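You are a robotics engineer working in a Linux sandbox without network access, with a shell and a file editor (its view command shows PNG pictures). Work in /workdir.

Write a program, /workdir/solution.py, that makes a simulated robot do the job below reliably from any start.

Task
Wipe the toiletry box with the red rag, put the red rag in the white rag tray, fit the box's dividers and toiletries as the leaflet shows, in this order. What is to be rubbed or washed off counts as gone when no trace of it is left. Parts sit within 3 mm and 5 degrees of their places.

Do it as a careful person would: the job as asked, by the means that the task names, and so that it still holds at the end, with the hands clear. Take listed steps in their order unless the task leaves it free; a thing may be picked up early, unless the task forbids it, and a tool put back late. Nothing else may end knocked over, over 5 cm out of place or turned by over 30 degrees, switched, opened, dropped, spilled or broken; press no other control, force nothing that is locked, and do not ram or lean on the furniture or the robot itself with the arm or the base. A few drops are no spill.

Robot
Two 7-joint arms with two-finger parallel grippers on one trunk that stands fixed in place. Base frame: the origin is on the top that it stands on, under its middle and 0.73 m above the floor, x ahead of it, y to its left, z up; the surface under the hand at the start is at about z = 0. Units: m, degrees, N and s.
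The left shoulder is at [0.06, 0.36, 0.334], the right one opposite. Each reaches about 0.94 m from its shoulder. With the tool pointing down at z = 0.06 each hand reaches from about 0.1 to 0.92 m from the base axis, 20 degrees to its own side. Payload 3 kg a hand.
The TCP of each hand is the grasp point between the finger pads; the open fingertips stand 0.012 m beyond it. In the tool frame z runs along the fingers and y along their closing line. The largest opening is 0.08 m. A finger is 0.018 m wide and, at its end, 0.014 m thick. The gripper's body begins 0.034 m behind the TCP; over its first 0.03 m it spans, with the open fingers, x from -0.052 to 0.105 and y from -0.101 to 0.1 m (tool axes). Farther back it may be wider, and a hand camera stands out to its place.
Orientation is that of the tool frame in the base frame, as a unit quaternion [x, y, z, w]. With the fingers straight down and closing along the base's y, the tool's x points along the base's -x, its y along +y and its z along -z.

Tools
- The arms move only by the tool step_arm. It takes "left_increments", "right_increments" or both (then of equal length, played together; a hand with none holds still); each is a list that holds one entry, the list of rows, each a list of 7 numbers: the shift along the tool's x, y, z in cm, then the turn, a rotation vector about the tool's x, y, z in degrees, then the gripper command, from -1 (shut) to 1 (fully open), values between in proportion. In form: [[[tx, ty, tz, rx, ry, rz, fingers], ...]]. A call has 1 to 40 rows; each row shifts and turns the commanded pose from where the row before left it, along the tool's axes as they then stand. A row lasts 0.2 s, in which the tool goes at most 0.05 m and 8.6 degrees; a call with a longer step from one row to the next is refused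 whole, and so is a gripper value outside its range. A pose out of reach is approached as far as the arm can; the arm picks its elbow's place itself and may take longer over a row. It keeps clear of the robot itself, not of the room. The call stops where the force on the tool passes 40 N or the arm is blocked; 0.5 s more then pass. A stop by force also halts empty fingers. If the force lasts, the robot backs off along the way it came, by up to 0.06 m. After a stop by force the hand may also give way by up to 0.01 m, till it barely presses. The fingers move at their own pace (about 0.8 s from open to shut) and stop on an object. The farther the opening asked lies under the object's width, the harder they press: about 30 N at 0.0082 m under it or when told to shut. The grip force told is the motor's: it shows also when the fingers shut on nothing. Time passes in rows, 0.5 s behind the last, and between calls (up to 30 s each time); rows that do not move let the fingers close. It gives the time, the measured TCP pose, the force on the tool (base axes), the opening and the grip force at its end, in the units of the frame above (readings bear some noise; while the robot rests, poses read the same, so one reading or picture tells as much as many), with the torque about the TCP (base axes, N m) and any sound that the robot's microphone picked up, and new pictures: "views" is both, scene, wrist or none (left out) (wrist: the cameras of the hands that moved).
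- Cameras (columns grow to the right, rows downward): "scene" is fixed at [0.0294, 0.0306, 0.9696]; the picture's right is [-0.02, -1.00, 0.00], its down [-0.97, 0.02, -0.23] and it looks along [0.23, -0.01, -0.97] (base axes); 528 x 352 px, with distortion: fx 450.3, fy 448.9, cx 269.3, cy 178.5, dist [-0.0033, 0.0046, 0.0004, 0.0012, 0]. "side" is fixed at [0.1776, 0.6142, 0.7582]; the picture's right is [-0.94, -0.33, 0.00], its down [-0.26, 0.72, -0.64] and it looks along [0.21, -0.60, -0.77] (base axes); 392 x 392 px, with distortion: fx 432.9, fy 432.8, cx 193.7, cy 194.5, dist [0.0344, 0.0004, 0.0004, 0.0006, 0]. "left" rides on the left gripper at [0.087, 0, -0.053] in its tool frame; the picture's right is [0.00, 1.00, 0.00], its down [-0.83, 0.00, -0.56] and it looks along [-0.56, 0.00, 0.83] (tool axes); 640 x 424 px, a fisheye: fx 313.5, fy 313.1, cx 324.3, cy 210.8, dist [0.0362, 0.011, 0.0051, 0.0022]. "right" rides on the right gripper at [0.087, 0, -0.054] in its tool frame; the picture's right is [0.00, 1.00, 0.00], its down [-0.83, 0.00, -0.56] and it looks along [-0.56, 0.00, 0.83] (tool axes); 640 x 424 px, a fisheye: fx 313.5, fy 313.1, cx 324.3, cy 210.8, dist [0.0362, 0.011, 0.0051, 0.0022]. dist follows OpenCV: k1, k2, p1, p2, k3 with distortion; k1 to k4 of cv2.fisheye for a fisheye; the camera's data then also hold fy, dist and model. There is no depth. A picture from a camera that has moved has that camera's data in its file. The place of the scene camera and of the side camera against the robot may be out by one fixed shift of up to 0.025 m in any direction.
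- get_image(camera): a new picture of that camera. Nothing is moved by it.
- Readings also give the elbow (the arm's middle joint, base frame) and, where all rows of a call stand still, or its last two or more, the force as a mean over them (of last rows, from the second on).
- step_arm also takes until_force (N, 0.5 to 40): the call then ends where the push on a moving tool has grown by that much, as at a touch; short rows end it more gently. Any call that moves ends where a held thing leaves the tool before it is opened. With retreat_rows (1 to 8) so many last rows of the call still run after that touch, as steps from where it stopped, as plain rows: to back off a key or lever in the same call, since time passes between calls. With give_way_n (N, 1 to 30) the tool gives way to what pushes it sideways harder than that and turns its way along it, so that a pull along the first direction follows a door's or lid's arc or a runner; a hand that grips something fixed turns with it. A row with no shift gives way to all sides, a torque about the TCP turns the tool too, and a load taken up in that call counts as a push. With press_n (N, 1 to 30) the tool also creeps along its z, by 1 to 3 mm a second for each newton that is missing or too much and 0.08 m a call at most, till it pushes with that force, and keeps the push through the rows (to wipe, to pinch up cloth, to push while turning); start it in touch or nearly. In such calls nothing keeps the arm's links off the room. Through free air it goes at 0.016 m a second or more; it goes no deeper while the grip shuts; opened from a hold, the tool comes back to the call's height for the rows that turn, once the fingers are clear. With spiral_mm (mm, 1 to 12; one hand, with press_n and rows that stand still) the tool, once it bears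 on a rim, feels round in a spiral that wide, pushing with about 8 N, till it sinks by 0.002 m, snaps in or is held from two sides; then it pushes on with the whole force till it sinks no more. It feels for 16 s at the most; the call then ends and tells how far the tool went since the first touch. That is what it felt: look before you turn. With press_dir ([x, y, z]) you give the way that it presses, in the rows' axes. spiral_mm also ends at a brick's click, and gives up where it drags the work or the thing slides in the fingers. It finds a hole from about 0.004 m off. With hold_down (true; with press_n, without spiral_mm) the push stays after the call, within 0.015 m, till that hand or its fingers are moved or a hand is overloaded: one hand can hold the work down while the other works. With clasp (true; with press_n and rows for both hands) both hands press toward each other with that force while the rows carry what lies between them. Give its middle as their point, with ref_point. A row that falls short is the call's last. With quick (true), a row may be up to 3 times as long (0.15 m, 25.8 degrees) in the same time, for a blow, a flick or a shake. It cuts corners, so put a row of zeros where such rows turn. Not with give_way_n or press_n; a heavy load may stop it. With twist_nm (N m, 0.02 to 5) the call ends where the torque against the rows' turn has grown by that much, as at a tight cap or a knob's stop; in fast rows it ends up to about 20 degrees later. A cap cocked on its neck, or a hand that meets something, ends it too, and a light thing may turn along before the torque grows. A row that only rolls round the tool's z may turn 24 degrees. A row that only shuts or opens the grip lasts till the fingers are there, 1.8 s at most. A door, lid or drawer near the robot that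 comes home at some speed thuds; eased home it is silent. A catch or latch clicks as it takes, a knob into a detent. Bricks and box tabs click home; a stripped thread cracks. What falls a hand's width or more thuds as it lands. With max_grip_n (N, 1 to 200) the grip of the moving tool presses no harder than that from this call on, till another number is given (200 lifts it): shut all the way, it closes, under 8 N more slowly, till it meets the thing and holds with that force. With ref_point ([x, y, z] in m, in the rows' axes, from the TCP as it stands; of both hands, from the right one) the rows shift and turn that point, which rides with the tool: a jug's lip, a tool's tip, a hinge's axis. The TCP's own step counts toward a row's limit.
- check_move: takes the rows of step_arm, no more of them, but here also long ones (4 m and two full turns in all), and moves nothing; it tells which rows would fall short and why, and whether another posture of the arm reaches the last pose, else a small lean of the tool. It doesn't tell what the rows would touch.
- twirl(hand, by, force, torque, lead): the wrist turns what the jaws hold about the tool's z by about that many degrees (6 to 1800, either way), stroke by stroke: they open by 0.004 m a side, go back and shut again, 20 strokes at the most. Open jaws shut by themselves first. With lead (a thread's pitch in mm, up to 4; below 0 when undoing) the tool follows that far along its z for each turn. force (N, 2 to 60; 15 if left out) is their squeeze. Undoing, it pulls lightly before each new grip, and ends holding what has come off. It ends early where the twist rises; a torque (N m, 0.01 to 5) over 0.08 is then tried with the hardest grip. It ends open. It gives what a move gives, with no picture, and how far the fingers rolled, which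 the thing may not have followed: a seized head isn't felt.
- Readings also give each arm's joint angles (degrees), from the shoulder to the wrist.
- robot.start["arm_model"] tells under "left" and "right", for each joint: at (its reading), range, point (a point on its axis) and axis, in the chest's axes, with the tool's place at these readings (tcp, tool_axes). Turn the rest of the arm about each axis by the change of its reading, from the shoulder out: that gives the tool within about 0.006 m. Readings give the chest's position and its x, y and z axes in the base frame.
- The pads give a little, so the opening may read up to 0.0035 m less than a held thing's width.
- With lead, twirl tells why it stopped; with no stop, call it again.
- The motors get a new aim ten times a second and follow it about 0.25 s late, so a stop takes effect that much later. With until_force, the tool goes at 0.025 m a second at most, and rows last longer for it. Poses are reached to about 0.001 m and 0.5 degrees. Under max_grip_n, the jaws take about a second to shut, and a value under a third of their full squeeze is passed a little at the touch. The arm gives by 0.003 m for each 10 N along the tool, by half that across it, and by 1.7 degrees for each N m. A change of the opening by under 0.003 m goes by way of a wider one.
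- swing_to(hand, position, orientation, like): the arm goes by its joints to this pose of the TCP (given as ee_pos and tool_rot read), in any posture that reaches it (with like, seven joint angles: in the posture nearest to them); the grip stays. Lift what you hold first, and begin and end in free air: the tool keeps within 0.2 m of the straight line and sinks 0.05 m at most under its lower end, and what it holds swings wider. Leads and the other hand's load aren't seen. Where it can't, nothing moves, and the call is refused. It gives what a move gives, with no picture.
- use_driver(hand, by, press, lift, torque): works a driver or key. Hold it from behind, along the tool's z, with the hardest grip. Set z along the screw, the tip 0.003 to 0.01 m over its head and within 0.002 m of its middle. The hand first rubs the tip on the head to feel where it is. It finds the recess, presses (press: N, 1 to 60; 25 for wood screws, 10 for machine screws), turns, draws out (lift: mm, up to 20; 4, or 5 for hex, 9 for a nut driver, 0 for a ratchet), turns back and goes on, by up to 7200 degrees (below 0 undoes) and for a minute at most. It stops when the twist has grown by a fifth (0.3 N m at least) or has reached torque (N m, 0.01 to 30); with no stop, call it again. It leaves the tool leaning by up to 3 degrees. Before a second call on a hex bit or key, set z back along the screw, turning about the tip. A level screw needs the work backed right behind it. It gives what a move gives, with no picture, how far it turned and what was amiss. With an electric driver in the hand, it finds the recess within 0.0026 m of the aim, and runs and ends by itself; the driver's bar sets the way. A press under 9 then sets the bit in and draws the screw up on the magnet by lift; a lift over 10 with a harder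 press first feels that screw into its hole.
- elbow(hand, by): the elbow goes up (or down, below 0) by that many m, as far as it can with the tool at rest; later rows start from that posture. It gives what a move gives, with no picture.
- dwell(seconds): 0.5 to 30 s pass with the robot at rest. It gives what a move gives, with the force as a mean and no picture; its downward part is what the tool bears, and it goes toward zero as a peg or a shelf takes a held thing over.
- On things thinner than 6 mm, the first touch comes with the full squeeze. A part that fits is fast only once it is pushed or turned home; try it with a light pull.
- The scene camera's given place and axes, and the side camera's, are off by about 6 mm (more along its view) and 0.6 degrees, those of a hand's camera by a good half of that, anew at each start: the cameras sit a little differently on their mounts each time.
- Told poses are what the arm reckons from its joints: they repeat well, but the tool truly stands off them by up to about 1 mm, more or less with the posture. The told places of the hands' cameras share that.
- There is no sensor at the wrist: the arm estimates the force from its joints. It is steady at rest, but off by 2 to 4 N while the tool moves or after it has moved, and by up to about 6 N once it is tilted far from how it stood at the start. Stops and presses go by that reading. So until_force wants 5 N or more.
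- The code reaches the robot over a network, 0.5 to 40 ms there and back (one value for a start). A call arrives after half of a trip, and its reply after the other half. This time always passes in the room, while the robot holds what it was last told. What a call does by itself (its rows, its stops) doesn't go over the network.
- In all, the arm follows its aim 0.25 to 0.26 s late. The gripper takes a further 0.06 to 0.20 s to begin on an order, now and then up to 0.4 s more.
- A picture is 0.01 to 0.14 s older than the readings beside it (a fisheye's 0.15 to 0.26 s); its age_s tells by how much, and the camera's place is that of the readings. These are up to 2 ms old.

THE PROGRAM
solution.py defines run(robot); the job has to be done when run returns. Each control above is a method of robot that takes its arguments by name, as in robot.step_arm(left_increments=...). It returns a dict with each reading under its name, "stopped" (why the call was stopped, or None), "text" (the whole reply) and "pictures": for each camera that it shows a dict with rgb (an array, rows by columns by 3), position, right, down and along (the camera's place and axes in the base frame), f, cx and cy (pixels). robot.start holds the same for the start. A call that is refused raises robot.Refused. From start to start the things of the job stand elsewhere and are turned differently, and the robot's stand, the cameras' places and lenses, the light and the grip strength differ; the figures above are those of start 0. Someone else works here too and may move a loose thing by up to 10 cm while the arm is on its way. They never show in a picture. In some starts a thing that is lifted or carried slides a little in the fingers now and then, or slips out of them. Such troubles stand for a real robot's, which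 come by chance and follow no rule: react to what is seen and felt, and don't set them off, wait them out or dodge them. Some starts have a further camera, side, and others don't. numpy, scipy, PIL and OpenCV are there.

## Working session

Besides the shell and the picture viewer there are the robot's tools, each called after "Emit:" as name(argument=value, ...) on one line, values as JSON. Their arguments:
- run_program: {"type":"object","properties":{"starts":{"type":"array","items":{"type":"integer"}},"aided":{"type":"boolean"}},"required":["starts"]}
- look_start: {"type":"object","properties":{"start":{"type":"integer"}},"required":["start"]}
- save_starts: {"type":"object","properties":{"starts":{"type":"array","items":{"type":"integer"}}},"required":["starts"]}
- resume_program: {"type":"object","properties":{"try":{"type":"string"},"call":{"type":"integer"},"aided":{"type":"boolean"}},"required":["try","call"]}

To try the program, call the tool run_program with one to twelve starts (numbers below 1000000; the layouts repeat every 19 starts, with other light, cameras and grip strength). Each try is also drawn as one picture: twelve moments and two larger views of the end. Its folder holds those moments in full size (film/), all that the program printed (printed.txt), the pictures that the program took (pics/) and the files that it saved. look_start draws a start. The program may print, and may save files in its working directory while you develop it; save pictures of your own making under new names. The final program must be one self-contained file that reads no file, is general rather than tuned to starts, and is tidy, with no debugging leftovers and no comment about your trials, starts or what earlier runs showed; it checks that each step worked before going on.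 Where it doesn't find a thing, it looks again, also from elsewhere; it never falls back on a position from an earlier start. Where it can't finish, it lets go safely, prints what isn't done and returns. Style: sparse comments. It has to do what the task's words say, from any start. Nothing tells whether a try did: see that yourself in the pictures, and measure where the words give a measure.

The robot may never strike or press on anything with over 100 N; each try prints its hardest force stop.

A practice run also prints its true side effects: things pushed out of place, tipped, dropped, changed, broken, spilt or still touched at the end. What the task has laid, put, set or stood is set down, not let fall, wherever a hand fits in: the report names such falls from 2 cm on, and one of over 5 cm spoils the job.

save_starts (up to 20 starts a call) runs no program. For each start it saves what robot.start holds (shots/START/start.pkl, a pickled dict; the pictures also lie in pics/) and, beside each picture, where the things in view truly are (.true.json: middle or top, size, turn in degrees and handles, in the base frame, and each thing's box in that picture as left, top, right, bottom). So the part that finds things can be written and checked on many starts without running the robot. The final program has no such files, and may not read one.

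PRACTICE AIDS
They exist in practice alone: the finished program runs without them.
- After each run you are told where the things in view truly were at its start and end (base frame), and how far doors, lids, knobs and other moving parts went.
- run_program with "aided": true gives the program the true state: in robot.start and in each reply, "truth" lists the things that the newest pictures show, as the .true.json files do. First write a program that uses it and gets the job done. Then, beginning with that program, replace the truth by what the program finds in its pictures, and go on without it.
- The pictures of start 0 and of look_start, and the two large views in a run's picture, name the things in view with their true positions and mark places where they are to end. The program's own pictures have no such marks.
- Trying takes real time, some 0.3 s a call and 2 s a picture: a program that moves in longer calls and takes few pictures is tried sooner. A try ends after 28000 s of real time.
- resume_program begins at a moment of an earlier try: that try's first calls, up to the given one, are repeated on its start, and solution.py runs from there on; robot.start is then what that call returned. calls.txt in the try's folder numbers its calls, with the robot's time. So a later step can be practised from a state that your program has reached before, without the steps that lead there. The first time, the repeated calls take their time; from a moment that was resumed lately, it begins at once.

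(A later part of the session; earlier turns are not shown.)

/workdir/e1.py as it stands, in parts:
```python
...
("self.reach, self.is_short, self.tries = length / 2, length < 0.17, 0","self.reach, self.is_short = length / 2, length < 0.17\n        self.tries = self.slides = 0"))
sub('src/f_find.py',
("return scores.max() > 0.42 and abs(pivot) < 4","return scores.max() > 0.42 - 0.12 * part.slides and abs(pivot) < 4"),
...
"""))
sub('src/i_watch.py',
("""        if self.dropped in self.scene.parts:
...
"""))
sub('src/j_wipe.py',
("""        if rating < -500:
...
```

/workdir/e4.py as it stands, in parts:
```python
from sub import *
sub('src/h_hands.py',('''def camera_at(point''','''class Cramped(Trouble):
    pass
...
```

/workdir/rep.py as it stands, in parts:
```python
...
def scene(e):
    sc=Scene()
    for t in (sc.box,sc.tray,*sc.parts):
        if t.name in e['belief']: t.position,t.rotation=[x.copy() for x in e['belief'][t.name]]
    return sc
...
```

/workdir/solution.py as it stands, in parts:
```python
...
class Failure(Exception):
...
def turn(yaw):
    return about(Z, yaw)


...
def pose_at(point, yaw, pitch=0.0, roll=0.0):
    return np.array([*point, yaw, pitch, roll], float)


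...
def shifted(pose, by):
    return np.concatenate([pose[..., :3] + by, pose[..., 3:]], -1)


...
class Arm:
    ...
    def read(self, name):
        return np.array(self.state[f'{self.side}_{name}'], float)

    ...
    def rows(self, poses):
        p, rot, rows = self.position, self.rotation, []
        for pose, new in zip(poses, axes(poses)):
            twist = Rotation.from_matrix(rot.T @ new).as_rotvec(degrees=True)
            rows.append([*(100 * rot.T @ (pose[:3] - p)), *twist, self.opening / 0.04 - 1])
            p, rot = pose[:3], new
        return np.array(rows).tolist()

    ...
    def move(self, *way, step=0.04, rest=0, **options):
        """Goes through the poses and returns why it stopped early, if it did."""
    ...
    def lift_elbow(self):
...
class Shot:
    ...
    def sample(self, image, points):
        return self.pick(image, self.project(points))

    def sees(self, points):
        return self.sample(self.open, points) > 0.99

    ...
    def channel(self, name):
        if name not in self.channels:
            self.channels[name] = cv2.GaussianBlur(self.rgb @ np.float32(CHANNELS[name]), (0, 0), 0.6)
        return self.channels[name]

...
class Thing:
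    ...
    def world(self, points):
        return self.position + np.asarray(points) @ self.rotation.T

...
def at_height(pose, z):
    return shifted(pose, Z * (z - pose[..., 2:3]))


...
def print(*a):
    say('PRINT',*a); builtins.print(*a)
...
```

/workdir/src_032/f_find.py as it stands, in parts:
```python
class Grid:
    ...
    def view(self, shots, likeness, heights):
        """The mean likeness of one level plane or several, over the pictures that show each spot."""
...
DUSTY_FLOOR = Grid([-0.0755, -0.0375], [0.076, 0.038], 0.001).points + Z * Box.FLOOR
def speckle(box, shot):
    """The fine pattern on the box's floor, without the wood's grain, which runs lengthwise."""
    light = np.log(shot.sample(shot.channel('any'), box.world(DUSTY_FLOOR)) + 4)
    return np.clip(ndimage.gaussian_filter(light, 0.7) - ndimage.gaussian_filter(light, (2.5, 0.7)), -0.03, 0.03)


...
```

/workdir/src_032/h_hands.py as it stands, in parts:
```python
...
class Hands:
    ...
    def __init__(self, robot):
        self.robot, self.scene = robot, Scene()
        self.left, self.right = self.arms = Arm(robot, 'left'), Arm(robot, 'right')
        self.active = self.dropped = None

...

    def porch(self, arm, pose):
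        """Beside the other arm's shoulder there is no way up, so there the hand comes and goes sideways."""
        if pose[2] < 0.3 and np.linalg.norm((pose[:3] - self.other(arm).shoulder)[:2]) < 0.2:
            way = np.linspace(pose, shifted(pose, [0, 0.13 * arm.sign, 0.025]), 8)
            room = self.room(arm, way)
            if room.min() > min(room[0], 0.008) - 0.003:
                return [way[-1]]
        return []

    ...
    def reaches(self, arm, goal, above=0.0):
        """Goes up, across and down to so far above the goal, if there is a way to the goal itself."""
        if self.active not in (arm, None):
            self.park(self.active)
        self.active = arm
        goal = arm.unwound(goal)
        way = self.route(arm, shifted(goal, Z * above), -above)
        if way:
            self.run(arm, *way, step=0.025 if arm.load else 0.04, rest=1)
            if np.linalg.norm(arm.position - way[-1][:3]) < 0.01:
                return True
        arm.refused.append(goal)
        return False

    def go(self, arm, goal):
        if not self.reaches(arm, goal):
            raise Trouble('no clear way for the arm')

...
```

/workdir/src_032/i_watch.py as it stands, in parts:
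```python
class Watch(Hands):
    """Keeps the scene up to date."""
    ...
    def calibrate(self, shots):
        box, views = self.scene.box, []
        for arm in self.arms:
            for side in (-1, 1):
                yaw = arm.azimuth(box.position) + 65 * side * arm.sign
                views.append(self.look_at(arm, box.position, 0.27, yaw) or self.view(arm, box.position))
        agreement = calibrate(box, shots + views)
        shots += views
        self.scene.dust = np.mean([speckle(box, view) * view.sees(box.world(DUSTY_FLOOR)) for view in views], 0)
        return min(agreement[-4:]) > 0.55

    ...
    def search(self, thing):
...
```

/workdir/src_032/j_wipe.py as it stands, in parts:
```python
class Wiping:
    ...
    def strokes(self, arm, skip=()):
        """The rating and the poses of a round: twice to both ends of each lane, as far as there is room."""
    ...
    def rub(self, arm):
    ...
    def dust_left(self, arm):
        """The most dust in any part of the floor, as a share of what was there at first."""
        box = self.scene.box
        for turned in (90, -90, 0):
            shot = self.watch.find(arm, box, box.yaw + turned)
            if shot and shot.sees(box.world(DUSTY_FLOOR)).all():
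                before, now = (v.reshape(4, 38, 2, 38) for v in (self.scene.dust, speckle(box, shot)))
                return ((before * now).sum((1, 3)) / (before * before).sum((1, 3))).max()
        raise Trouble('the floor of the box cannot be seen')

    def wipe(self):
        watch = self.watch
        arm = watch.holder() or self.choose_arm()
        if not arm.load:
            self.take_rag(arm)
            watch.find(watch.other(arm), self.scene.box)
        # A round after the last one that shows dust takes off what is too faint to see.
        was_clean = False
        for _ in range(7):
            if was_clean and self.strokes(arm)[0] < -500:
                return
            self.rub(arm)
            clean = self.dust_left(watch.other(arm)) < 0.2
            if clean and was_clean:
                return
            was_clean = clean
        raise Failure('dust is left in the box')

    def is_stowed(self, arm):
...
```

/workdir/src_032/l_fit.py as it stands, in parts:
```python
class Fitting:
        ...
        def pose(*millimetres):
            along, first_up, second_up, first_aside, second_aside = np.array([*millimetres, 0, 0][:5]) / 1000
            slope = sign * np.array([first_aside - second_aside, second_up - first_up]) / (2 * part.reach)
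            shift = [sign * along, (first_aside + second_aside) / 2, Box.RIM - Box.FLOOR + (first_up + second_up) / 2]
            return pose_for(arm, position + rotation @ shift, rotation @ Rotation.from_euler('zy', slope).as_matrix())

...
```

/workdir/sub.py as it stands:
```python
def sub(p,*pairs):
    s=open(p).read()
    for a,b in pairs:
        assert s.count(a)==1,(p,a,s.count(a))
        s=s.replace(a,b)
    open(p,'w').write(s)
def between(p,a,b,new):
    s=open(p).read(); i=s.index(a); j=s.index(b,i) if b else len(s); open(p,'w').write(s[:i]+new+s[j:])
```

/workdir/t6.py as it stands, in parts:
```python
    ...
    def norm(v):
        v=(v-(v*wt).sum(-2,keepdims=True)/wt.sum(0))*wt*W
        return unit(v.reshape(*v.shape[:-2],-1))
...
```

View /workdir/v/m.png

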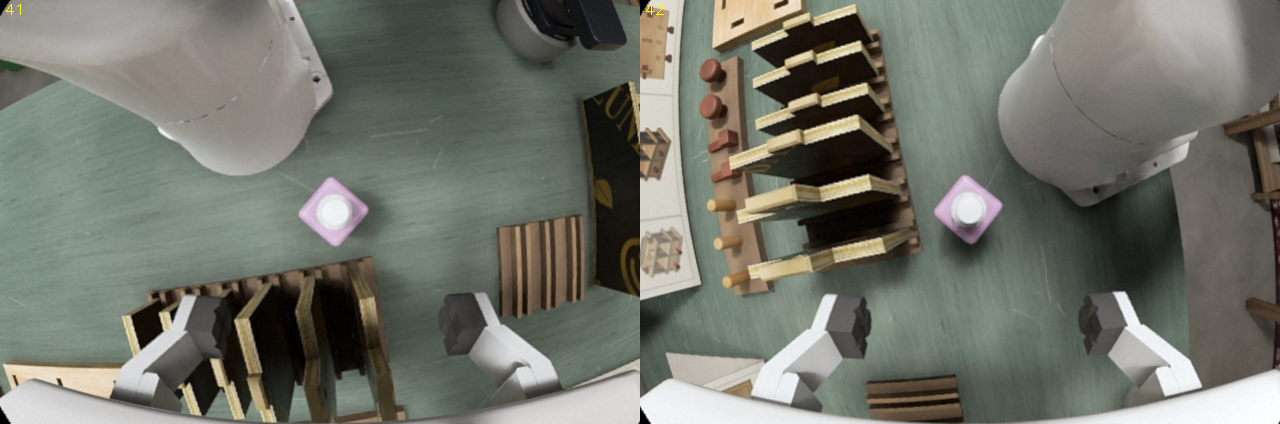

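```bash
cd /workdir; PYTHONPATH=. python3 - <<'E'
from sub import *
sub('src/f_find.py',('''    """The fine pattern on the box's floor, without the wood's grain, which runs lengthwise."""
    light = np.log(shot.sample(shot.channel('any'), box.world(DUSTY_FLOOR)) + 4)
    return np.clip(ndimage.gaussian_filter(light, 0.7) - ndimage.gaussian_filter(light, (2.5, 0.7)), -0.03, 0.03)
''','''    """The fine pattern on eight patches of the box's floor, without the wood's grain and the walls' shade."""
    light = np.log(shot.sample(shot.channel('any'), box.world(DUSTY_FLOOR)) + 4)
    fine = np.clip(ndimage.gaussian_filter(light, 0.7) - ndimage.gaussian_filter(light, (2.5, 0.7)), -0.03, 0.03)
    patches = (fine * shot.sees(box.world(DUSTY_FLOOR))).reshape(4, 38, 2, 38)
    return patches - patches.mean(3, keepdims=True)
'''))
sub('src/i_watch.py',("np.mean([speckle(box, view) * view.sees(box.world(DUSTY_FLOOR)) for view in views], 0)","np.mean([speckle(box, view) for view in views], 0)"))
sub('src/j_wipe.py',("before, now = (v.reshape(4, 38, 2, 38) for v in (self.scene.dust, speckle(box, shot)))","before, now = self.scene.dust, speckle(box, shot)"))
E
awk '/===== toner/{f=1} f' runs/032_start63/trace.txt | grep "check left" | sed -e 's/  */ /g' | sed -E 's/.*\] \[(.*)\] left hand would fall short: [^(]*\(row [0-9]+: the arm would meet ([^;]*);.*/\1 \2/' | uniq | cut -c1-80 | awk '$3<0.15' | tr '\n' '|'
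cat > exp_h.py <<'E'

def run(robot):
    import re
    w=Watch(robot); L,R=w.arms
    for arm in w.arms: arm.move(at_height(arm.pose,0.4))
    L.move(w.PARK['left']); L.lift_elbow()
    goals=[(-150,0),(-150,-10),(-150,-15),(-150,-20),(-160,-10),(-160,-15),(-140,-10),(-140,-15),(-170,-15)]
    print(goals)
    for az,r in ((-35,.36),(-15,.4),(-5,.45),(5,.5),(15,.52),(25,.55)):
        park=pose_at(R.shoulder*[1,1,0]+turn(az)@X*r+Z*.42,az,10)
        R.move(park,rest=1); R.lift_elbow()
        print('park',az,R.read('joint angles').round())
        L.move(pose_at([0.3,0.0,0.4],-150,0),pose_at([0.2,-0.12,0.25],-150,-10))
        for up in (0.05,0.1):
            out=[]
            for yaw,pitch in goals:
                g=pose_at([0.181,-0.29,.1195],yaw,pitch)
                poses=between([L.pose,shifted(g,[0,.13,up+.025]),shifted(g,Z*up),g],0.04,30)
                r=robot.check_move(left_increments=[L.rows(poses)])['text']
                m=re.search(r'short: (row [^(]*)\(row \d+: ([^;]*); short by ([\d.]+)',r)
                out.append('ok' if not m else '%s%d'%(m[2][-3:],len(m[1].split(','))))
            print('   ',up,*out)
        L.move(pose_at([0.3,0.0,0.4],-150,0),w.PARK['left'])
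E
cat src/*.py exp_h.py > solution.py
```

```text
 0.18 -0.29 0.12 -15.23 10. -0.  the other arm| 0.18 -0.29 0.12 -150.23 0. 0.  the other arm| 0.18 -0.29 0.12 -15.23 20. 0.  the other arm| 0.18 -0.29 0.12 -159.23 -10. 0.  the other arm| 0.18 -0.29 0.12 -15.02 10. -0.  the other arm| 0.18 -0.29 0.12 -150.02 0. 0.  the other arm| 0.18 -0.29 0.12 -150.02 -10. -0.  the other arm| 0.18 -0.29 0.12 -15.02 20. -0.  the other arm| 0.18 -0.29 0.12 -14.64 10. -0.  the other arm| 0.18 -0.29 0.12 -149.64 0. 0.  the other arm| 0.18 -0.29 0.12 -149.64 -10. -0.  the other arm| 0.18 -0.29 0.12 -14.64 20. 0.  the other arm| 0.18 -0.29 0.12 -194.64 0. 0.  the other arm| 0.18 -0.29 0.12 -14.64 0. 0.  the other arm|
```

Emit:
run_program(starts=[6,63])

```text
start 6: the program ran to its end; ended at 98 s after 136 calls; force stops 0; side effects: none; picture: runs/033_start6/film.png
truly, at the start (base frame, m): red rag middle [0.306, 0.364, 0.014], its own corners [[0.223, 0.403, 0.001], [0.245, 0.369, 0.001], [0.368, 0.279, 0.001], [0.385, 0.438, 0.001]], 47% lying open; toiletry box middle [0.224, 0.108, 0.04], turned 174.0 degrees; white rag tray top [0.468, 0.399, 0.004], turned -109.0 degrees; short divider middle [0.288, -0.021, 0.03], turned -4.0 degrees; short divider middle [0.285, -0.061, 0.03], turned -4.0 degrees; long divider middle [0.282, -0.101, 0.03], turned -4.0 degrees; toner bottle middle [0.181, -0.29, 0.069], turned 129.0 degrees; lotion bottle middle [0.41, 0.125, 0.055], turned 65.0 degrees; balm pot middle [0.233, -0.183, 0.034], turned 54.0 degrees; toiletry leaflet middle [0.57, 0.036, 0.133], turned -95.0 degrees; white rag tray middle [0.468, 0.399, 0.013], turned -109.0 degrees; ring peg middle [0.435, -0.27, 0.028], turned -90.0 degrees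; ring peg middle [0.435, -0.31, 0.028], turned -90.0 degrees; divider holder middle [0.285, -0.061, 0.01], turned -4.0 degrees; ring peg middle [0.435, -0.35, 0.028], turned -90.0 degrees; tall side middle [0.29, -0.28, 0.081], turned 0.0 degrees
truly, at the end (base frame, m): red rag middle [0.306, 0.364, 0.014], its own corners [[0.223, 0.403, 0.001], [0.245, 0.369, 0.001], [0.368, 0.279, 0.001], [0.385, 0.438, 0.001]], 47% lying open; toiletry box middle [0.224, 0.108, 0.04], turned 174.0 degrees; white rag tray top [0.468, 0.399, 0.004], turned -109.0 degrees; short divider middle [0.288, -0.021, 0.03], turned -4.0 degrees; short divider middle [0.285, -0.061, 0.03], turned -4.0 degrees; long divider middle [0.282, -0.101, 0.03], turned -4.0 degrees; toner bottle middle [0.181, -0.29, 0.069], turned 129.0 degrees; lotion bottle middle [0.41, 0.125, 0.055], turned 65.0 degrees; balm pot middle [0.233, -0.183, 0.034], turned 54.0 degrees; toiletry leaflet middle [0.57, 0.036, 0.133], turned -95.0 degrees; white rag tray middle [0.468, 0.399, 0.013], turned -109.0 degrees; address label middle [0.28, 0.8, 0.075], turned -90.0 degrees; ring peg middle [0.435, -0.27, 0.028], turned -90.0 degrees; label feeder middle [0.306, 0.8, 0.038], turned -90.0 degrees; ring peg middle [0.435, -0.31, 0.028], turned -90.0 degrees
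[(-150, 0), (-150, -10), (-150, -15), (-150, -20), (-160, -10), (-160, -15), (-140, -10), (-140, -15), (-170, -15)]
park -35 [-34. -29.  -1. 133.   0.  86.   0.]
    0.05 arm3 arm2 arm1 ok arm2 arm1 arm1 arm1 arm1
    0.1 arm3 arm2 arm2 arm1 arm3 arm2 arm2 arm2 arm4
park -15 [-15. -22.  -0. 127.  -0.  85.   0.]
    0.05 arm2 arm1 ok ok arm1 ok arm1 ok arm1
    0.1 arm2 arm1 ok ok arm1 ok ok ok ok
park -5 [ -6. -13.   0. 119.   0.  85.   0.]
    0.05 arm1 ok ok ok arm1 ok ok ok ok
    0.1 arm1 ok ok ok ok ok ok ok ok
park 5 [ -1.  -4.   6. 109.   0.  86.  -0.]
    0.05 arm1 ok ok ok ok ok ok ok ok
    0.1 arm1 ok ok ok ok ok ok ok ok
park 15 [  4.  -1.  11. 105.   0.  86.   0.]
    0.05 arm1 ok ok ok ok ok ok ok ok
    0.1 arm1 ok ok ok ok ok ok ok ok
park 25 [21.  4.  4. 98. -0. 88.  0.]
    0.05 ok ok ok ok ok ok ok ok ok
    0.1 ok ok ok ok ok ok ok ok ok

start 63: the program ran to its end; ended at 99 s after 136 calls; force stops 0; side effects: none; picture: runs/033_start63/film.png
truly, at the start (base frame, m): red rag middle [0.306, 0.364, 0.014], its own corners [[0.223, 0.403, 0.001], [0.245, 0.37, 0.001], [0.368, 0.279, 0.001], [0.385, 0.438, 0.001]], 47% lying open; toiletry box middle [0.224, 0.108, 0.04], turned 174.0 degrees; white rag tray top [0.468, 0.399, 0.004], turned -109.0 degrees; short divider middle [0.288, -0.021, 0.03], turned -4.0 degrees; short divider middle [0.285, -0.061, 0.03], turned -4.0 degrees; long divider middle [0.282, -0.101, 0.03], turned -4.0 degrees; toner bottle middle [0.181, -0.29, 0.069], turned 129.0 degrees; lotion bottle middle [0.41, 0.125, 0.055], turned 65.0 degrees; balm pot middle [0.233, -0.183, 0.034], turned 54.0 degrees; white rag tray middle [0.468, 0.399, 0.013], turned -109.0 degrees; toiletry leaflet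 middle [0.57, 0.036, 0.133], turned -95.0 degrees; ring peg middle [0.435, -0.27, 0.028], turned -90.0 degrees; ring peg middle [0.435, -0.31, 0.028], turned -90.0 degrees; divider holder middle [0.285, -0.061, 0.01], turned -4.0 degrees
truly, at the end (base frame, m): red rag middle [0.306, 0.364, 0.014], its own corners [[0.223, 0.403, 0.001], [0.245, 0.37, 0.001], [0.368, 0.279, 0.001], [0.385, 0.438, 0.001]], 47% lying open; toiletry box middle [0.224, 0.108, 0.04], turned 174.0 degrees; white rag tray top [0.468, 0.399, 0.004], turned -109.0 degrees; short divider middle [0.288, -0.021, 0.03], turned -4.0 degrees; short divider middle [0.285, -0.061, 0.03], turned -4.0 degrees; long divider middle [0.282, -0.101, 0.03], turned -4.0 degrees; toner bottle middle [0.181, -0.29, 0.069], turned 129.0 degrees; lotion bottle middle [0.41, 0.125, 0.055], turned 65.0 degrees; balm pot middle [0.233, -0.183, 0.034], turned 54.0 degrees; toiletry leaflet middle [0.57, 0.036, 0.133], turned -95.0 degrees; white rag tray middle [0.468, 0.399, 0.013], turned -109.0 degrees; address label middle [0.28, 0.8, 0.075], turned -90.0 degrees; ring peg middle [0.435, -0.27, 0.028], turned -90.0 degrees; label feeder middle [0.306, 0.8, 0.038], turned -90.0 degrees; ring peg middle [0.435, -0.31, 0.028], turned -90.0 degrees
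[(-150, 0), (-150, -10), (-150, -15), (-150, -20), (-160, -10), (-160, -15), (-140, -10), (-140, -15), (-170, -15)]
park -35 [-35. -30.  -0. 133.   0.  86.   0.]
    0.05 arm3 arm2 arm1 ok arm2 arm1 arm1 arm1 arm1
    0.1 arm3 arm2 arm2 arm1 arm2 arm2 arm2 arm2 arm4
park -15 [-15. -22.  -0. 127.  -0.  85.   0.]
    0.05 arm2 arm1 ok ok arm1 ok arm1 ok arm1
    0.1 arm2 arm1 ok ok arm1 ok ok ok arm1
park -5 [ -6. -13.   1. 118.  -0.  85.   0.]
    0.05 arm1 ok ok ok arm1 ok ok ok ok
    0.1 arm1 ok ok ok ok ok ok ok ok
park 5 [ -1.  -5.   6. 109.   0.  85.  -0.]
    0.05 arm1 ok ok ok ok ok ok ok ok
    0.1 arm1 ok ok ok ok ok ok ok ok
park 15 [  4.  -1.  11. 105.   0.  86.  -0.]
    0.05 arm1 ok ok ok ok ok ok ok ok
    0.1 arm1 ok ok ok ok ok ok ok ok
park 25 [22.  4.  3. 98. -0. 87.  0.]
    0.05 ok ok ok ok ok ok ok ok ok
    0.1 ok ok ok ok ok ok ok ok ok
```

```bash
cd /workdir; PYTHONPATH=. python3 - <<'E'
from sub import *
sub('src/h_hands.py',
('''    def porch(self, arm, pose):
        """Beside the other arm's shoulder there is no way up, so there the hand comes and goes sideways."""
        if pose[2] < 0.3 and np.linalg.norm((pose[:3] - self.other(arm).shoulder)[:2]) < 0.2:
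''','''    def is_cramped(self, arm, pose):
        return pose[2] < 0.3 and np.linalg.norm((pose[:3] - self.other(arm).shoulder)[:2]) < 0.2

    def make_way(self, arm, goal):
        """Parks the other arm. It points inward for a goal beside its shoulder, which is narrowest from the front."""
        other = self.other(arm)
        inward = pose_at([0.555, 0.13 * other.sign, 0.42], -25 * other.sign, 10)
        if self.is_cramped(arm, goal) and not other.load:
            if np.linalg.norm(other.position - inward[:3]) > 0.02:
                with suppress(Trouble):
                    self.go(other, inward)
                    other.lift_elbow()
                    self.active = None
        if self.active is other:
            self.park(other)

    def porch(self, arm, pose):
        """Beside the other arm's shoulder there is no way up, so there the hand comes and goes sideways."""
        if self.is_cramped(arm, pose):
'''),
('''        if self.active not in (arm, None):
            self.park(self.active)
        self.active = arm
''','''        self.make_way(arm, goal)
        self.active = arm
'''))
E
cat src/l_fit.py src/m_rescue.py
```

```text
class Fitting:
    # From the leaflet: each part's place and turn in the box's frame.
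    SLOTS = [([Box.SLOT_X, 0, Box.FLOOR], 90), ([-Box.SLOT_X, 0, Box.FLOOR], 90), ([0, 0, Box.FLOOR], 0)]
    CELLS = [([0, -0.033, Box.FLOOR], 0), ([0.0702, 0.033, Box.FLOOR], 0), ([-0.0702, 0.033, Box.FLOOR], 0)]

    def __init__(self, watch, mover):
        self.watch, self.mover, self.scene = watch, mover, watch.scene
        self.places = dict(zip(self.scene.parts, self.SLOTS + self.CELLS))

    def target(self, part):
        position, yaw = self.places[part]
        return self.scene.box.world(position), self.scene.box.yaw + yaw

    def place(self, part):
        """The part's place, turned the way nearest to how the part stands."""
        box, (position, yaw) = self.scene.box, self.places[part]
        now = part.yaw - box.yaw
        return box.world(position), box.rotation @ turn(now + wrap(yaw - now, part.symmetry) * (not part.is_round))

    def sight(self, arm, error):
        """Measures the box from close by, and checks that a held divider has kept its seat."""
        part, shot = arm.load, self.watch.snap(arm)
        if isinstance(part, Divider) and not self.mover.seat.update(shot):
            part.slides += 1
            self.mover.put_away(arm)
            raise Trouble(f'the {part.name} slid in the fingers')
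        return self.scene.confirm(self.scene.box, [shot], 0.5, error)

    def bring(self, arm):
        """Takes the load to just above its place."""
        watch, part, box = self.watch, arm.load, self.scene.box
        for tries in range(4):
            self.mover.carry(arm, *self.target(part), 0.15 - part.drop)
            if self.sight(arm, 0.006):
                aside = -0.003 * box.rotation[:, 1] * isinstance(part, Divider)
                if watch.lower(arm, shifted(pose_for(arm, *self.place(part)), Z * 0.085 + aside)) > 0.004:
                    self.mover.put_away(arm)
                    raise Trouble(f'the {part.name} does not get down to the box')
                # From this close the load may hide too much of the box.
                if self.sight(arm, 0.0015) or tries >= 2:
                    return
            watch.find(arm, box)
        raise Trouble('the box is not where it was')

    def feel_in(self, arm, sweep):
        """Sweeps the lower end of the tilted divider into its slot, and then the other end.

        The sweeps go by position: a steady push on one end would turn the divider in the fingers.
        """
        watch, part = self.watch, arm.load
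        position, rotation = self.place(part)
        # At the tall wall there is no room for a lower end, which leans outward.
        upper_end = self.scene.box.rotation[:, 1] if part.is_short else arm.position - part.position
        sign = -np.sign(rotation[:, 0] @ upper_end) or 1

        def pose(*millimetres):
            along, first_up, second_up, first_aside, second_aside = np.array([*millimetres, 0, 0][:5]) / 1000
            slope = sign * np.array([first_aside - second_aside, second_up - first_up]) / (2 * part.reach)
            shift = [sign * along, (first_aside + second_aside) / 2, Box.RIM - Box.FLOOR + (first_up + second_up) / 2]
            return pose_for(arm, position + rotation @ shift, rotation @ Rotation.from_euler('zy', slope).as_matrix())

        def search(start, end, shares):
            wave = sweep * np.sin(np.arange(1, 37) * np.pi / 6) * np.minimum(1, np.arange(35, -1, -1) / 8)
            watch.run(arm, *[pose(*p, *np.multiply(shares, w)) for p, w in zip(np.linspace(start, end, 36), wave)])

        watch.run(arm, pose(2 * part.is_short, 6, 14), step=0.01)
        watch.run(arm, pose(-1.5, 3, 11), step=0.002)
        search([-1.5, 2, 10], [-1.5, -4.5, 4], [1, 0])
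        along = -1 if part.is_short else 1.2
        if not part.is_short:
            search([-1.5, -4.5, 4], [along, -5.5, 3], [0.7, 0])
        search([along, -5.5, 2], [1.5 * along, -7, -5], [0, 1])
        watch.run(arm, pose(along, -11, -11), step=0.002, until_force=10)
        self.sight(arm, 0.0015)
        return pose(along, *[1000 * (part.drop - part.height)] * 2)

    def slide_down(self, arm, goal):
        """Slides the divider down its slots, and rocks it where it sticks."""
        for _ in range(3):
            if self.watch.lower(arm, goal, 12) < 0.008:
                return True
            self.sight(arm, 0.0015)
            k = np.arange(1, 25)[:, None]
            waves = np.sin(k * [0.55, 1.15, 0, 0, 0.8, 0]) * np.minimum(1, (24 - k) / 4)
            self.watch.run(arm, *at_height(goal + waves * [0.0012, 0.0012, 0, 0, 1.2, 0], arm.position[2]),
                           press_n=7, press_dir=arm.downward)
        return False

    def push_home(self, arm, part):
        """Presses on the divider with the shut fingers, and tells how far it then stands above the rim."""
        flush = pose_at(self.target(part)[0] + Z * (part.height + tip_depth(arm.pose)), *arm.angles)
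        arm.set_fingers(0)
        self.watch.run(arm, shifted(flush, Z * (0.012 + part.drop)), step=0.01)
        for force in (10, 20):
            self.watch.run(arm, shifted(flush, -Z * 0.008), step=0.002, until_force=force)
            proud = arm.position[2] - flush[2]
            if proud < 0.0015:
                break
        self.watch.run(arm, shifted(flush, Z * 0.035), step=0.02)
        return proud

    def insert(self, arm):
        part = arm.load
        self.bring(arm)
        part.tries += 1
        if not self.slide_down(arm, self.feel_in(arm, min(1.5 + part.tries, 4.5))):
            self.mover.put_away(arm)
            raise Trouble(f'the {part.name} did not go into its slots')
        part.put(self.target(part)[0] + Z * part.drop, part.yaw)
        self.mover.let_go(arm)
        proud = self.push_home(arm, part)
        position, part.rotation = self.place(part)
        part.position = position + Z * max(proud, 0)
        if proud < -0.003:
            self.watch.dropped = part
        if not -0.003 <= proud < 0.002:
            raise Trouble(f'the {part.name} is not home')
        self.note_fitted(part)

    def note_fitted(self, part):
        box = self.scene.box
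        self.scene.fitted[part] = box.local(part.position), box.rotation.T @ part.rotation

    def error(self, part):
        """How far a part is off its place, as a share of what is allowed."""
        position, rotation = self.place(part)
        turned = abs(wrap(part.yaw - heading(rotation[:, 0])))
        return max(np.linalg.norm((part.position - position)[:2]) / 0.003, turned / 5)

    def inspect(self, arm, part):
        """Measures a toiletry against the box, both in the same picture."""
        scene, yaw = self.scene, arm.angles[0]
        for turned in (0, 90, -90):
            shot = self.watch.view(arm, part.position, yaw + turned)
            if not scene.locate(scene.box, [shot], 0.15):
                self.watch.search(scene.box)
            elif scene.locate(part, [shot], 0.03):
                break
        else:
            self.watch.find(arm, part)
        if self.error(part) > 5 or not part.upright:
            scene.fitted.pop(part, None)
            raise Trouble(f'the {part.name} does not stand in its cell')
        self.note_fitted(part)

    def adjust(self, part, hold=None):
        """Shifts a toiletry by what it is off, where possible with the very hold that set it down."""
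        watch, mover = self.watch, self.mover
        for tries in range(6):
            self.inspect(hold.arm if hold else watch.active or watch.left, part)
            if self.error(part) < 0.5 + 0.07 * tries:
                return
            if not hold or np.linalg.norm((hold.pose[:3] - part.position)[:2]) > 0.01:
                hold = mover.clear_way(lambda skip: mover.plan(part, *self.target(part), skip), part)
            position, rotation = self.place(part)
            goal = hold.arm.unwound(moved(hold.pose, part.place, (np.r_[position[:2], part.position[2]], rotation)))
            if not (mover.hover(part, hold) and self.scene.confirm(part, [watch.snap(hold.arm)])):
                hold = None
                continue
            mover.grasp(part, hold)
            watch.run(hold.arm, shifted(hold.pose, Z * 0.004), shifted(goal, Z * 0.004), step=0.002)
            mover.set_down(hold.arm, goal)
            self.note_fitted(part)
            hold = hold._replace(pose=goal)
        raise Trouble(f'the {part.name} is not quite in its place')

    def fit(self, part):
        if part in self.scene.fitted:
            return self.adjust(part)
        arm = self.watch.holder()
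        if arm and arm.load is not part:
            self.mover.put_away(arm)
        arm = self.watch.holder() or self.mover.pick(part, lambda skip: self.mover.plan(part, *self.target(part), skip))
        if isinstance(part, Divider):
            return self.insert(arm)
        self.bring(arm)
        pose = pose_for(arm, *self.place(part))
        self.mover.set_down(arm, pose)
        self.note_fitted(part)
        self.adjust(part, self.mover.hold._replace(pose=pose))


def can_rest(part, pose, up):
    """Whether a part that is held like this can be put on the table with that side of it up."""
    body, fingers = ((carried(pose, p) @ up).min() - (part.surface @ up).min() for p in (HAND_BODY, finger_points(0)))
    return axes(pose)[:, 2] @ up < -0.6 and body > 0.005 and fingers > -0.0005


def held_side(pose):
    return unit(axes(pose)[:, 2] * [-1, -1, 0])


def can_lay_out(part, pose):
    return not isinstance(part, Divider) and can_rest(part, pose, held_side(pose))


def regrips(part, pose):
    """How often a part that is held like this must be gripped anew before it can be stood on the table."""
    return 0 if can_rest(part, pose, Z) else 1 if axes(pose)[2, 2] < 0.5 else 2


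def partners(part, pose, width):
    """The grips by which the other hand can take over with gain, the best first."""
    for grip in sorted([*part.grips, *part.odd_grips], key=lambda g: 100 * regrips(part, g.pose) - g.merit):
        if regrips(part, grip.pose) >= regrips(part, pose):
            break
        for other in part.turned(grip.pose[None])[0]:
            wide, other_wide = width + 0.02, grip.width + 0.02
            if (abs(axes(pose)[:, 2] @ axes(other)[:, 2] + 0.1) < 0.55
                    and hand_gap(pose, wide, other, other_wide) > 0.018
                    and hand_gap(other, other_wide, pose, wide) > 0.018):
                yield grip._replace(pose=other)


@lru_cache(maxsize=None)
def leads_upright(part, width, *pose):
    return not regrips(part, np.array(pose)) or any(partners(part, np.array(pose), width))


class Rescue:
    """Stands up fallen parts. Where one hold will not do, the part changes hands or is laid out anew."""

    def __init__(self, watch, mover):
        self.watch, self.mover, self.scene = watch, mover, watch.scene

    def plan(self, part, skip):
        grips, choices = part.fallen_grips(), []
        merits = np.array([g.merit - 14 * regrips(part, g.pose) for g in grips])
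        for arm in self.watch.arms:
            poses, ratings = self.mover.rate(arm, part, grips, part.place, Mover.SPARE, skip, 0.001)
            ratings += merits[:, None] - 12 * abs(axes(poses)[..., 2, 1]) * part.is_round
            choices += [(row.max(), Hold(arm, grip, turns[row.argmax()]))
                        for grip, turns, row in zip(grips, poses, ratings) if row.max() > -500]
        holds = [hold for _, hold in sorted(choices, key=lambda choice: -choice[0])]
        return (next((hold for hold in holds if leads_upright(part, hold.grip.width, *hold.grip.pose)), None)
                or next((hold for hold in holds if can_lay_out(part, hold.grip.pose)), None))

    def meetings(self, giver, grip):
        """Poses of the giver from which the other hand can take that grip, each hand leaning to its own side."""
        part, taker = giver.load, self.watch.other(giver)
        both = np.array([giver.pose, moved(grip.pose, OWN_FRAME, part.place)])
        backs = -axes(both)[:, :, 2]
        up, side = unit(backs[0] + backs[1]), unit(backs[0] - backs[1]) * giver.sign
        before = both[:, :3].mean(0), np.stack([np.cross(side, up), side, up], 1)
        pairs = np.array([moved(both, before, (np.array(point), turn(yaw) @ about(Y, lean)))
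                          for point in product((0.32, 0.39, 0.46), (-0.04, 0.04, 0.12), (0.26, 0.31))
                          for yaw in (0, -25, 25) for lean in (0, -20, 20)])
        ratings = 0
        for arm, poses, width in ((giver, pairs[:, 0], giver.width), (taker, pairs[:, 1], grip.width)):
            ratings += np.minimum(*(self.watch.rating(arm, arm.unwound(p), width, [part], 0, 0.03)
                                    for p in (poses, backed(poses, 0.1))))
        return [pairs[k, 0] for k in np.argsort(-ratings)[:12:4] if ratings[k] > 0]

    def take_over(self, giver, grip):
        watch, part, taker = self.watch, giver.load, self.watch.other(giver)
        pose = taker.unwound(moved(grip.pose, OWN_FRAME, part.place))
        taker.opening, watch.active = grip.width + 0.02, taker
        if not watch.reaches(taker, backed(pose, 0.1)):
            watch.active = giver
            return False
        if taker.can_follow([pose]) and not watch.run(taker, backed(pose, 0.03), pose, until_force=12):
            taker.settle(pose, 0.001)
            taker.set_fingers(0)
            if holds_well(taker, grip):
                giver.load, taker.load = None, part
        empty = giver if taker.load else taker
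        empty.set_fingers(max(empty.width + 0.02 * (empty.opening < 0.001), empty.opening))
        watch.active = empty
        watch.run(empty, backed(empty.pose, 0.1), step=0.012)
        watch.park(empty)
        watch.active = watch.other(empty)
        return empty is giver

    def hand_over(self, giver):
        for grip in islice(partners(giver.load, own_pose(giver), giver.width), 0, 12, 2):
            for pose in self.meetings(giver, grip):
                if self.watch.reaches(giver, pose) and self.take_over(giver, grip):
                    return True
        return False

    def lay_out(self, arm):
        """Lays a toiletry on its side where a hand that leans toward its top can take it."""
        part, up = arm.load, held_side(own_pose(arm))
        leaning = pose_at(Z * part.holds[0][1], heading(-up), -48)
        self.mover.lay_down(arm, np.array([Z, np.cross(up, Z), up]), leaning)

    def stand_up(self, part):
        for _ in range(6):
            if part.upright and not self.watch.holder():
                return
            arm = self.watch.holder() or self.mover.pick(part, partial(self.plan, part))
            if not regrips(part, own_pose(arm)):
                return self.mover.put_away(arm)
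            if self.hand_over(arm):
                continue
            if not can_lay_out(part, own_pose(arm)):
                raise Trouble(f'the other hand cannot take over the {part.name}')
            self.lay_out(arm)
        raise Trouble(f'the {part.name} is not upright')

    def tidy(self):
        self.watch.find_dropped()
        for part in sorted(self.scene.parts, key=lambda p: not any(arm.load is p for arm in self.watch.arms)):
            if part.position is not None and not part.upright:
                self.stand_up(part)
```

```bash
cd /workdir; PYTHONPATH=. python3 - <<'E'
from sub import *
between('src/h_hands.py','    def make_way(self, arm, goal):','    def porch(','''    def make_way(self, arm, goal):
        """Parks the other arm. It points inward for a goal beside its shoulder, which is narrowest from the front."""
        other = self.other(arm)
        if self.pointing is arm:
            self.pointing = None
        if not self.is_cramped(arm, goal):
            if self.pointing and not arm.load:
                self.park(other)
        elif not (self.pointing or other.load):
            if self.reaches(other, pose_at([0.555, 0.13 * other.sign, 0.42], -25 * other.sign, 10)):
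                other.lift_elbow()
                self.active, self.pointing = None, other
        if self.active is other:
            self.park(other)

''')
sub('src/h_hands.py',("self.active = self.dropped = None","self.active = self.pointing = self.dropped = None"))
sub('src/j_wipe.py',('''        was_clean = False
        for _ in range(7):
            if was_clean and self.strokes(arm)[0] < -500:
                return
            self.rub(arm)
            clean = self.dust_left(watch.other(arm)) < 0.2
            if clean and was_clean:
                return
            was_clean = clean
        raise Failure('dust is left in the box')
''','''        was_clean = False
        for rounds in range(7):
            if was_clean and self.strokes(arm)[0] < -500:
                return
            self.rub(arm)
            clean = self.dust_left(watch.other(arm)) < 0.2 + 0.02 * rounds
            if clean and was_clean:
                return
            was_clean = clean
        raise Failure('dust is left in the box')
'''))
E
sed -n '/def is_cramped/,/def route/p' src/h_hands.py; awk 'length>120' src/*.py; cat src/*.py exp_dbg.py > solution.py; python3 -m pyflakes src/*.py 2>/dev/null | head -3; python3 -c "import solution"
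```

```text
    def is_cramped(self, arm, pose):
        return pose[2] < 0.3 and np.linalg.norm((pose[:3] - self.other(arm).shoulder)[:2]) < 0.2

    def make_way(self, arm, goal):
        """Parks the other arm. It points inward for a goal beside its shoulder, which is narrowest from the front."""
        other = self.other(arm)
        if self.pointing is arm:
            self.pointing = None
        if not self.is_cramped(arm, goal):
            if self.pointing and not arm.load:
                self.park(other)
        elif not (self.pointing or other.load):
            if self.reaches(other, pose_at([0.555, 0.13 * other.sign, 0.42], -25 * other.sign, 10)):
                other.lift_elbow()
                self.active, self.pointing = None, other
        if self.active is other:
            self.park(other)

    def porch(self, arm, pose):
        """Beside the other arm's shoulder there is no way up, so there the hand comes and goes sideways."""
        if self.is_cramped(arm, pose):
            way = np.linspace(pose, shifted(pose, [0, 0.13 * arm.sign, 0.025]), 8)
            room = self.room(arm, way)
            if room.min() > min(room[0], 0.008) - 0.003:
                return [way[-1]]
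        return []

    def route(self, arm, goal, beyond):
```

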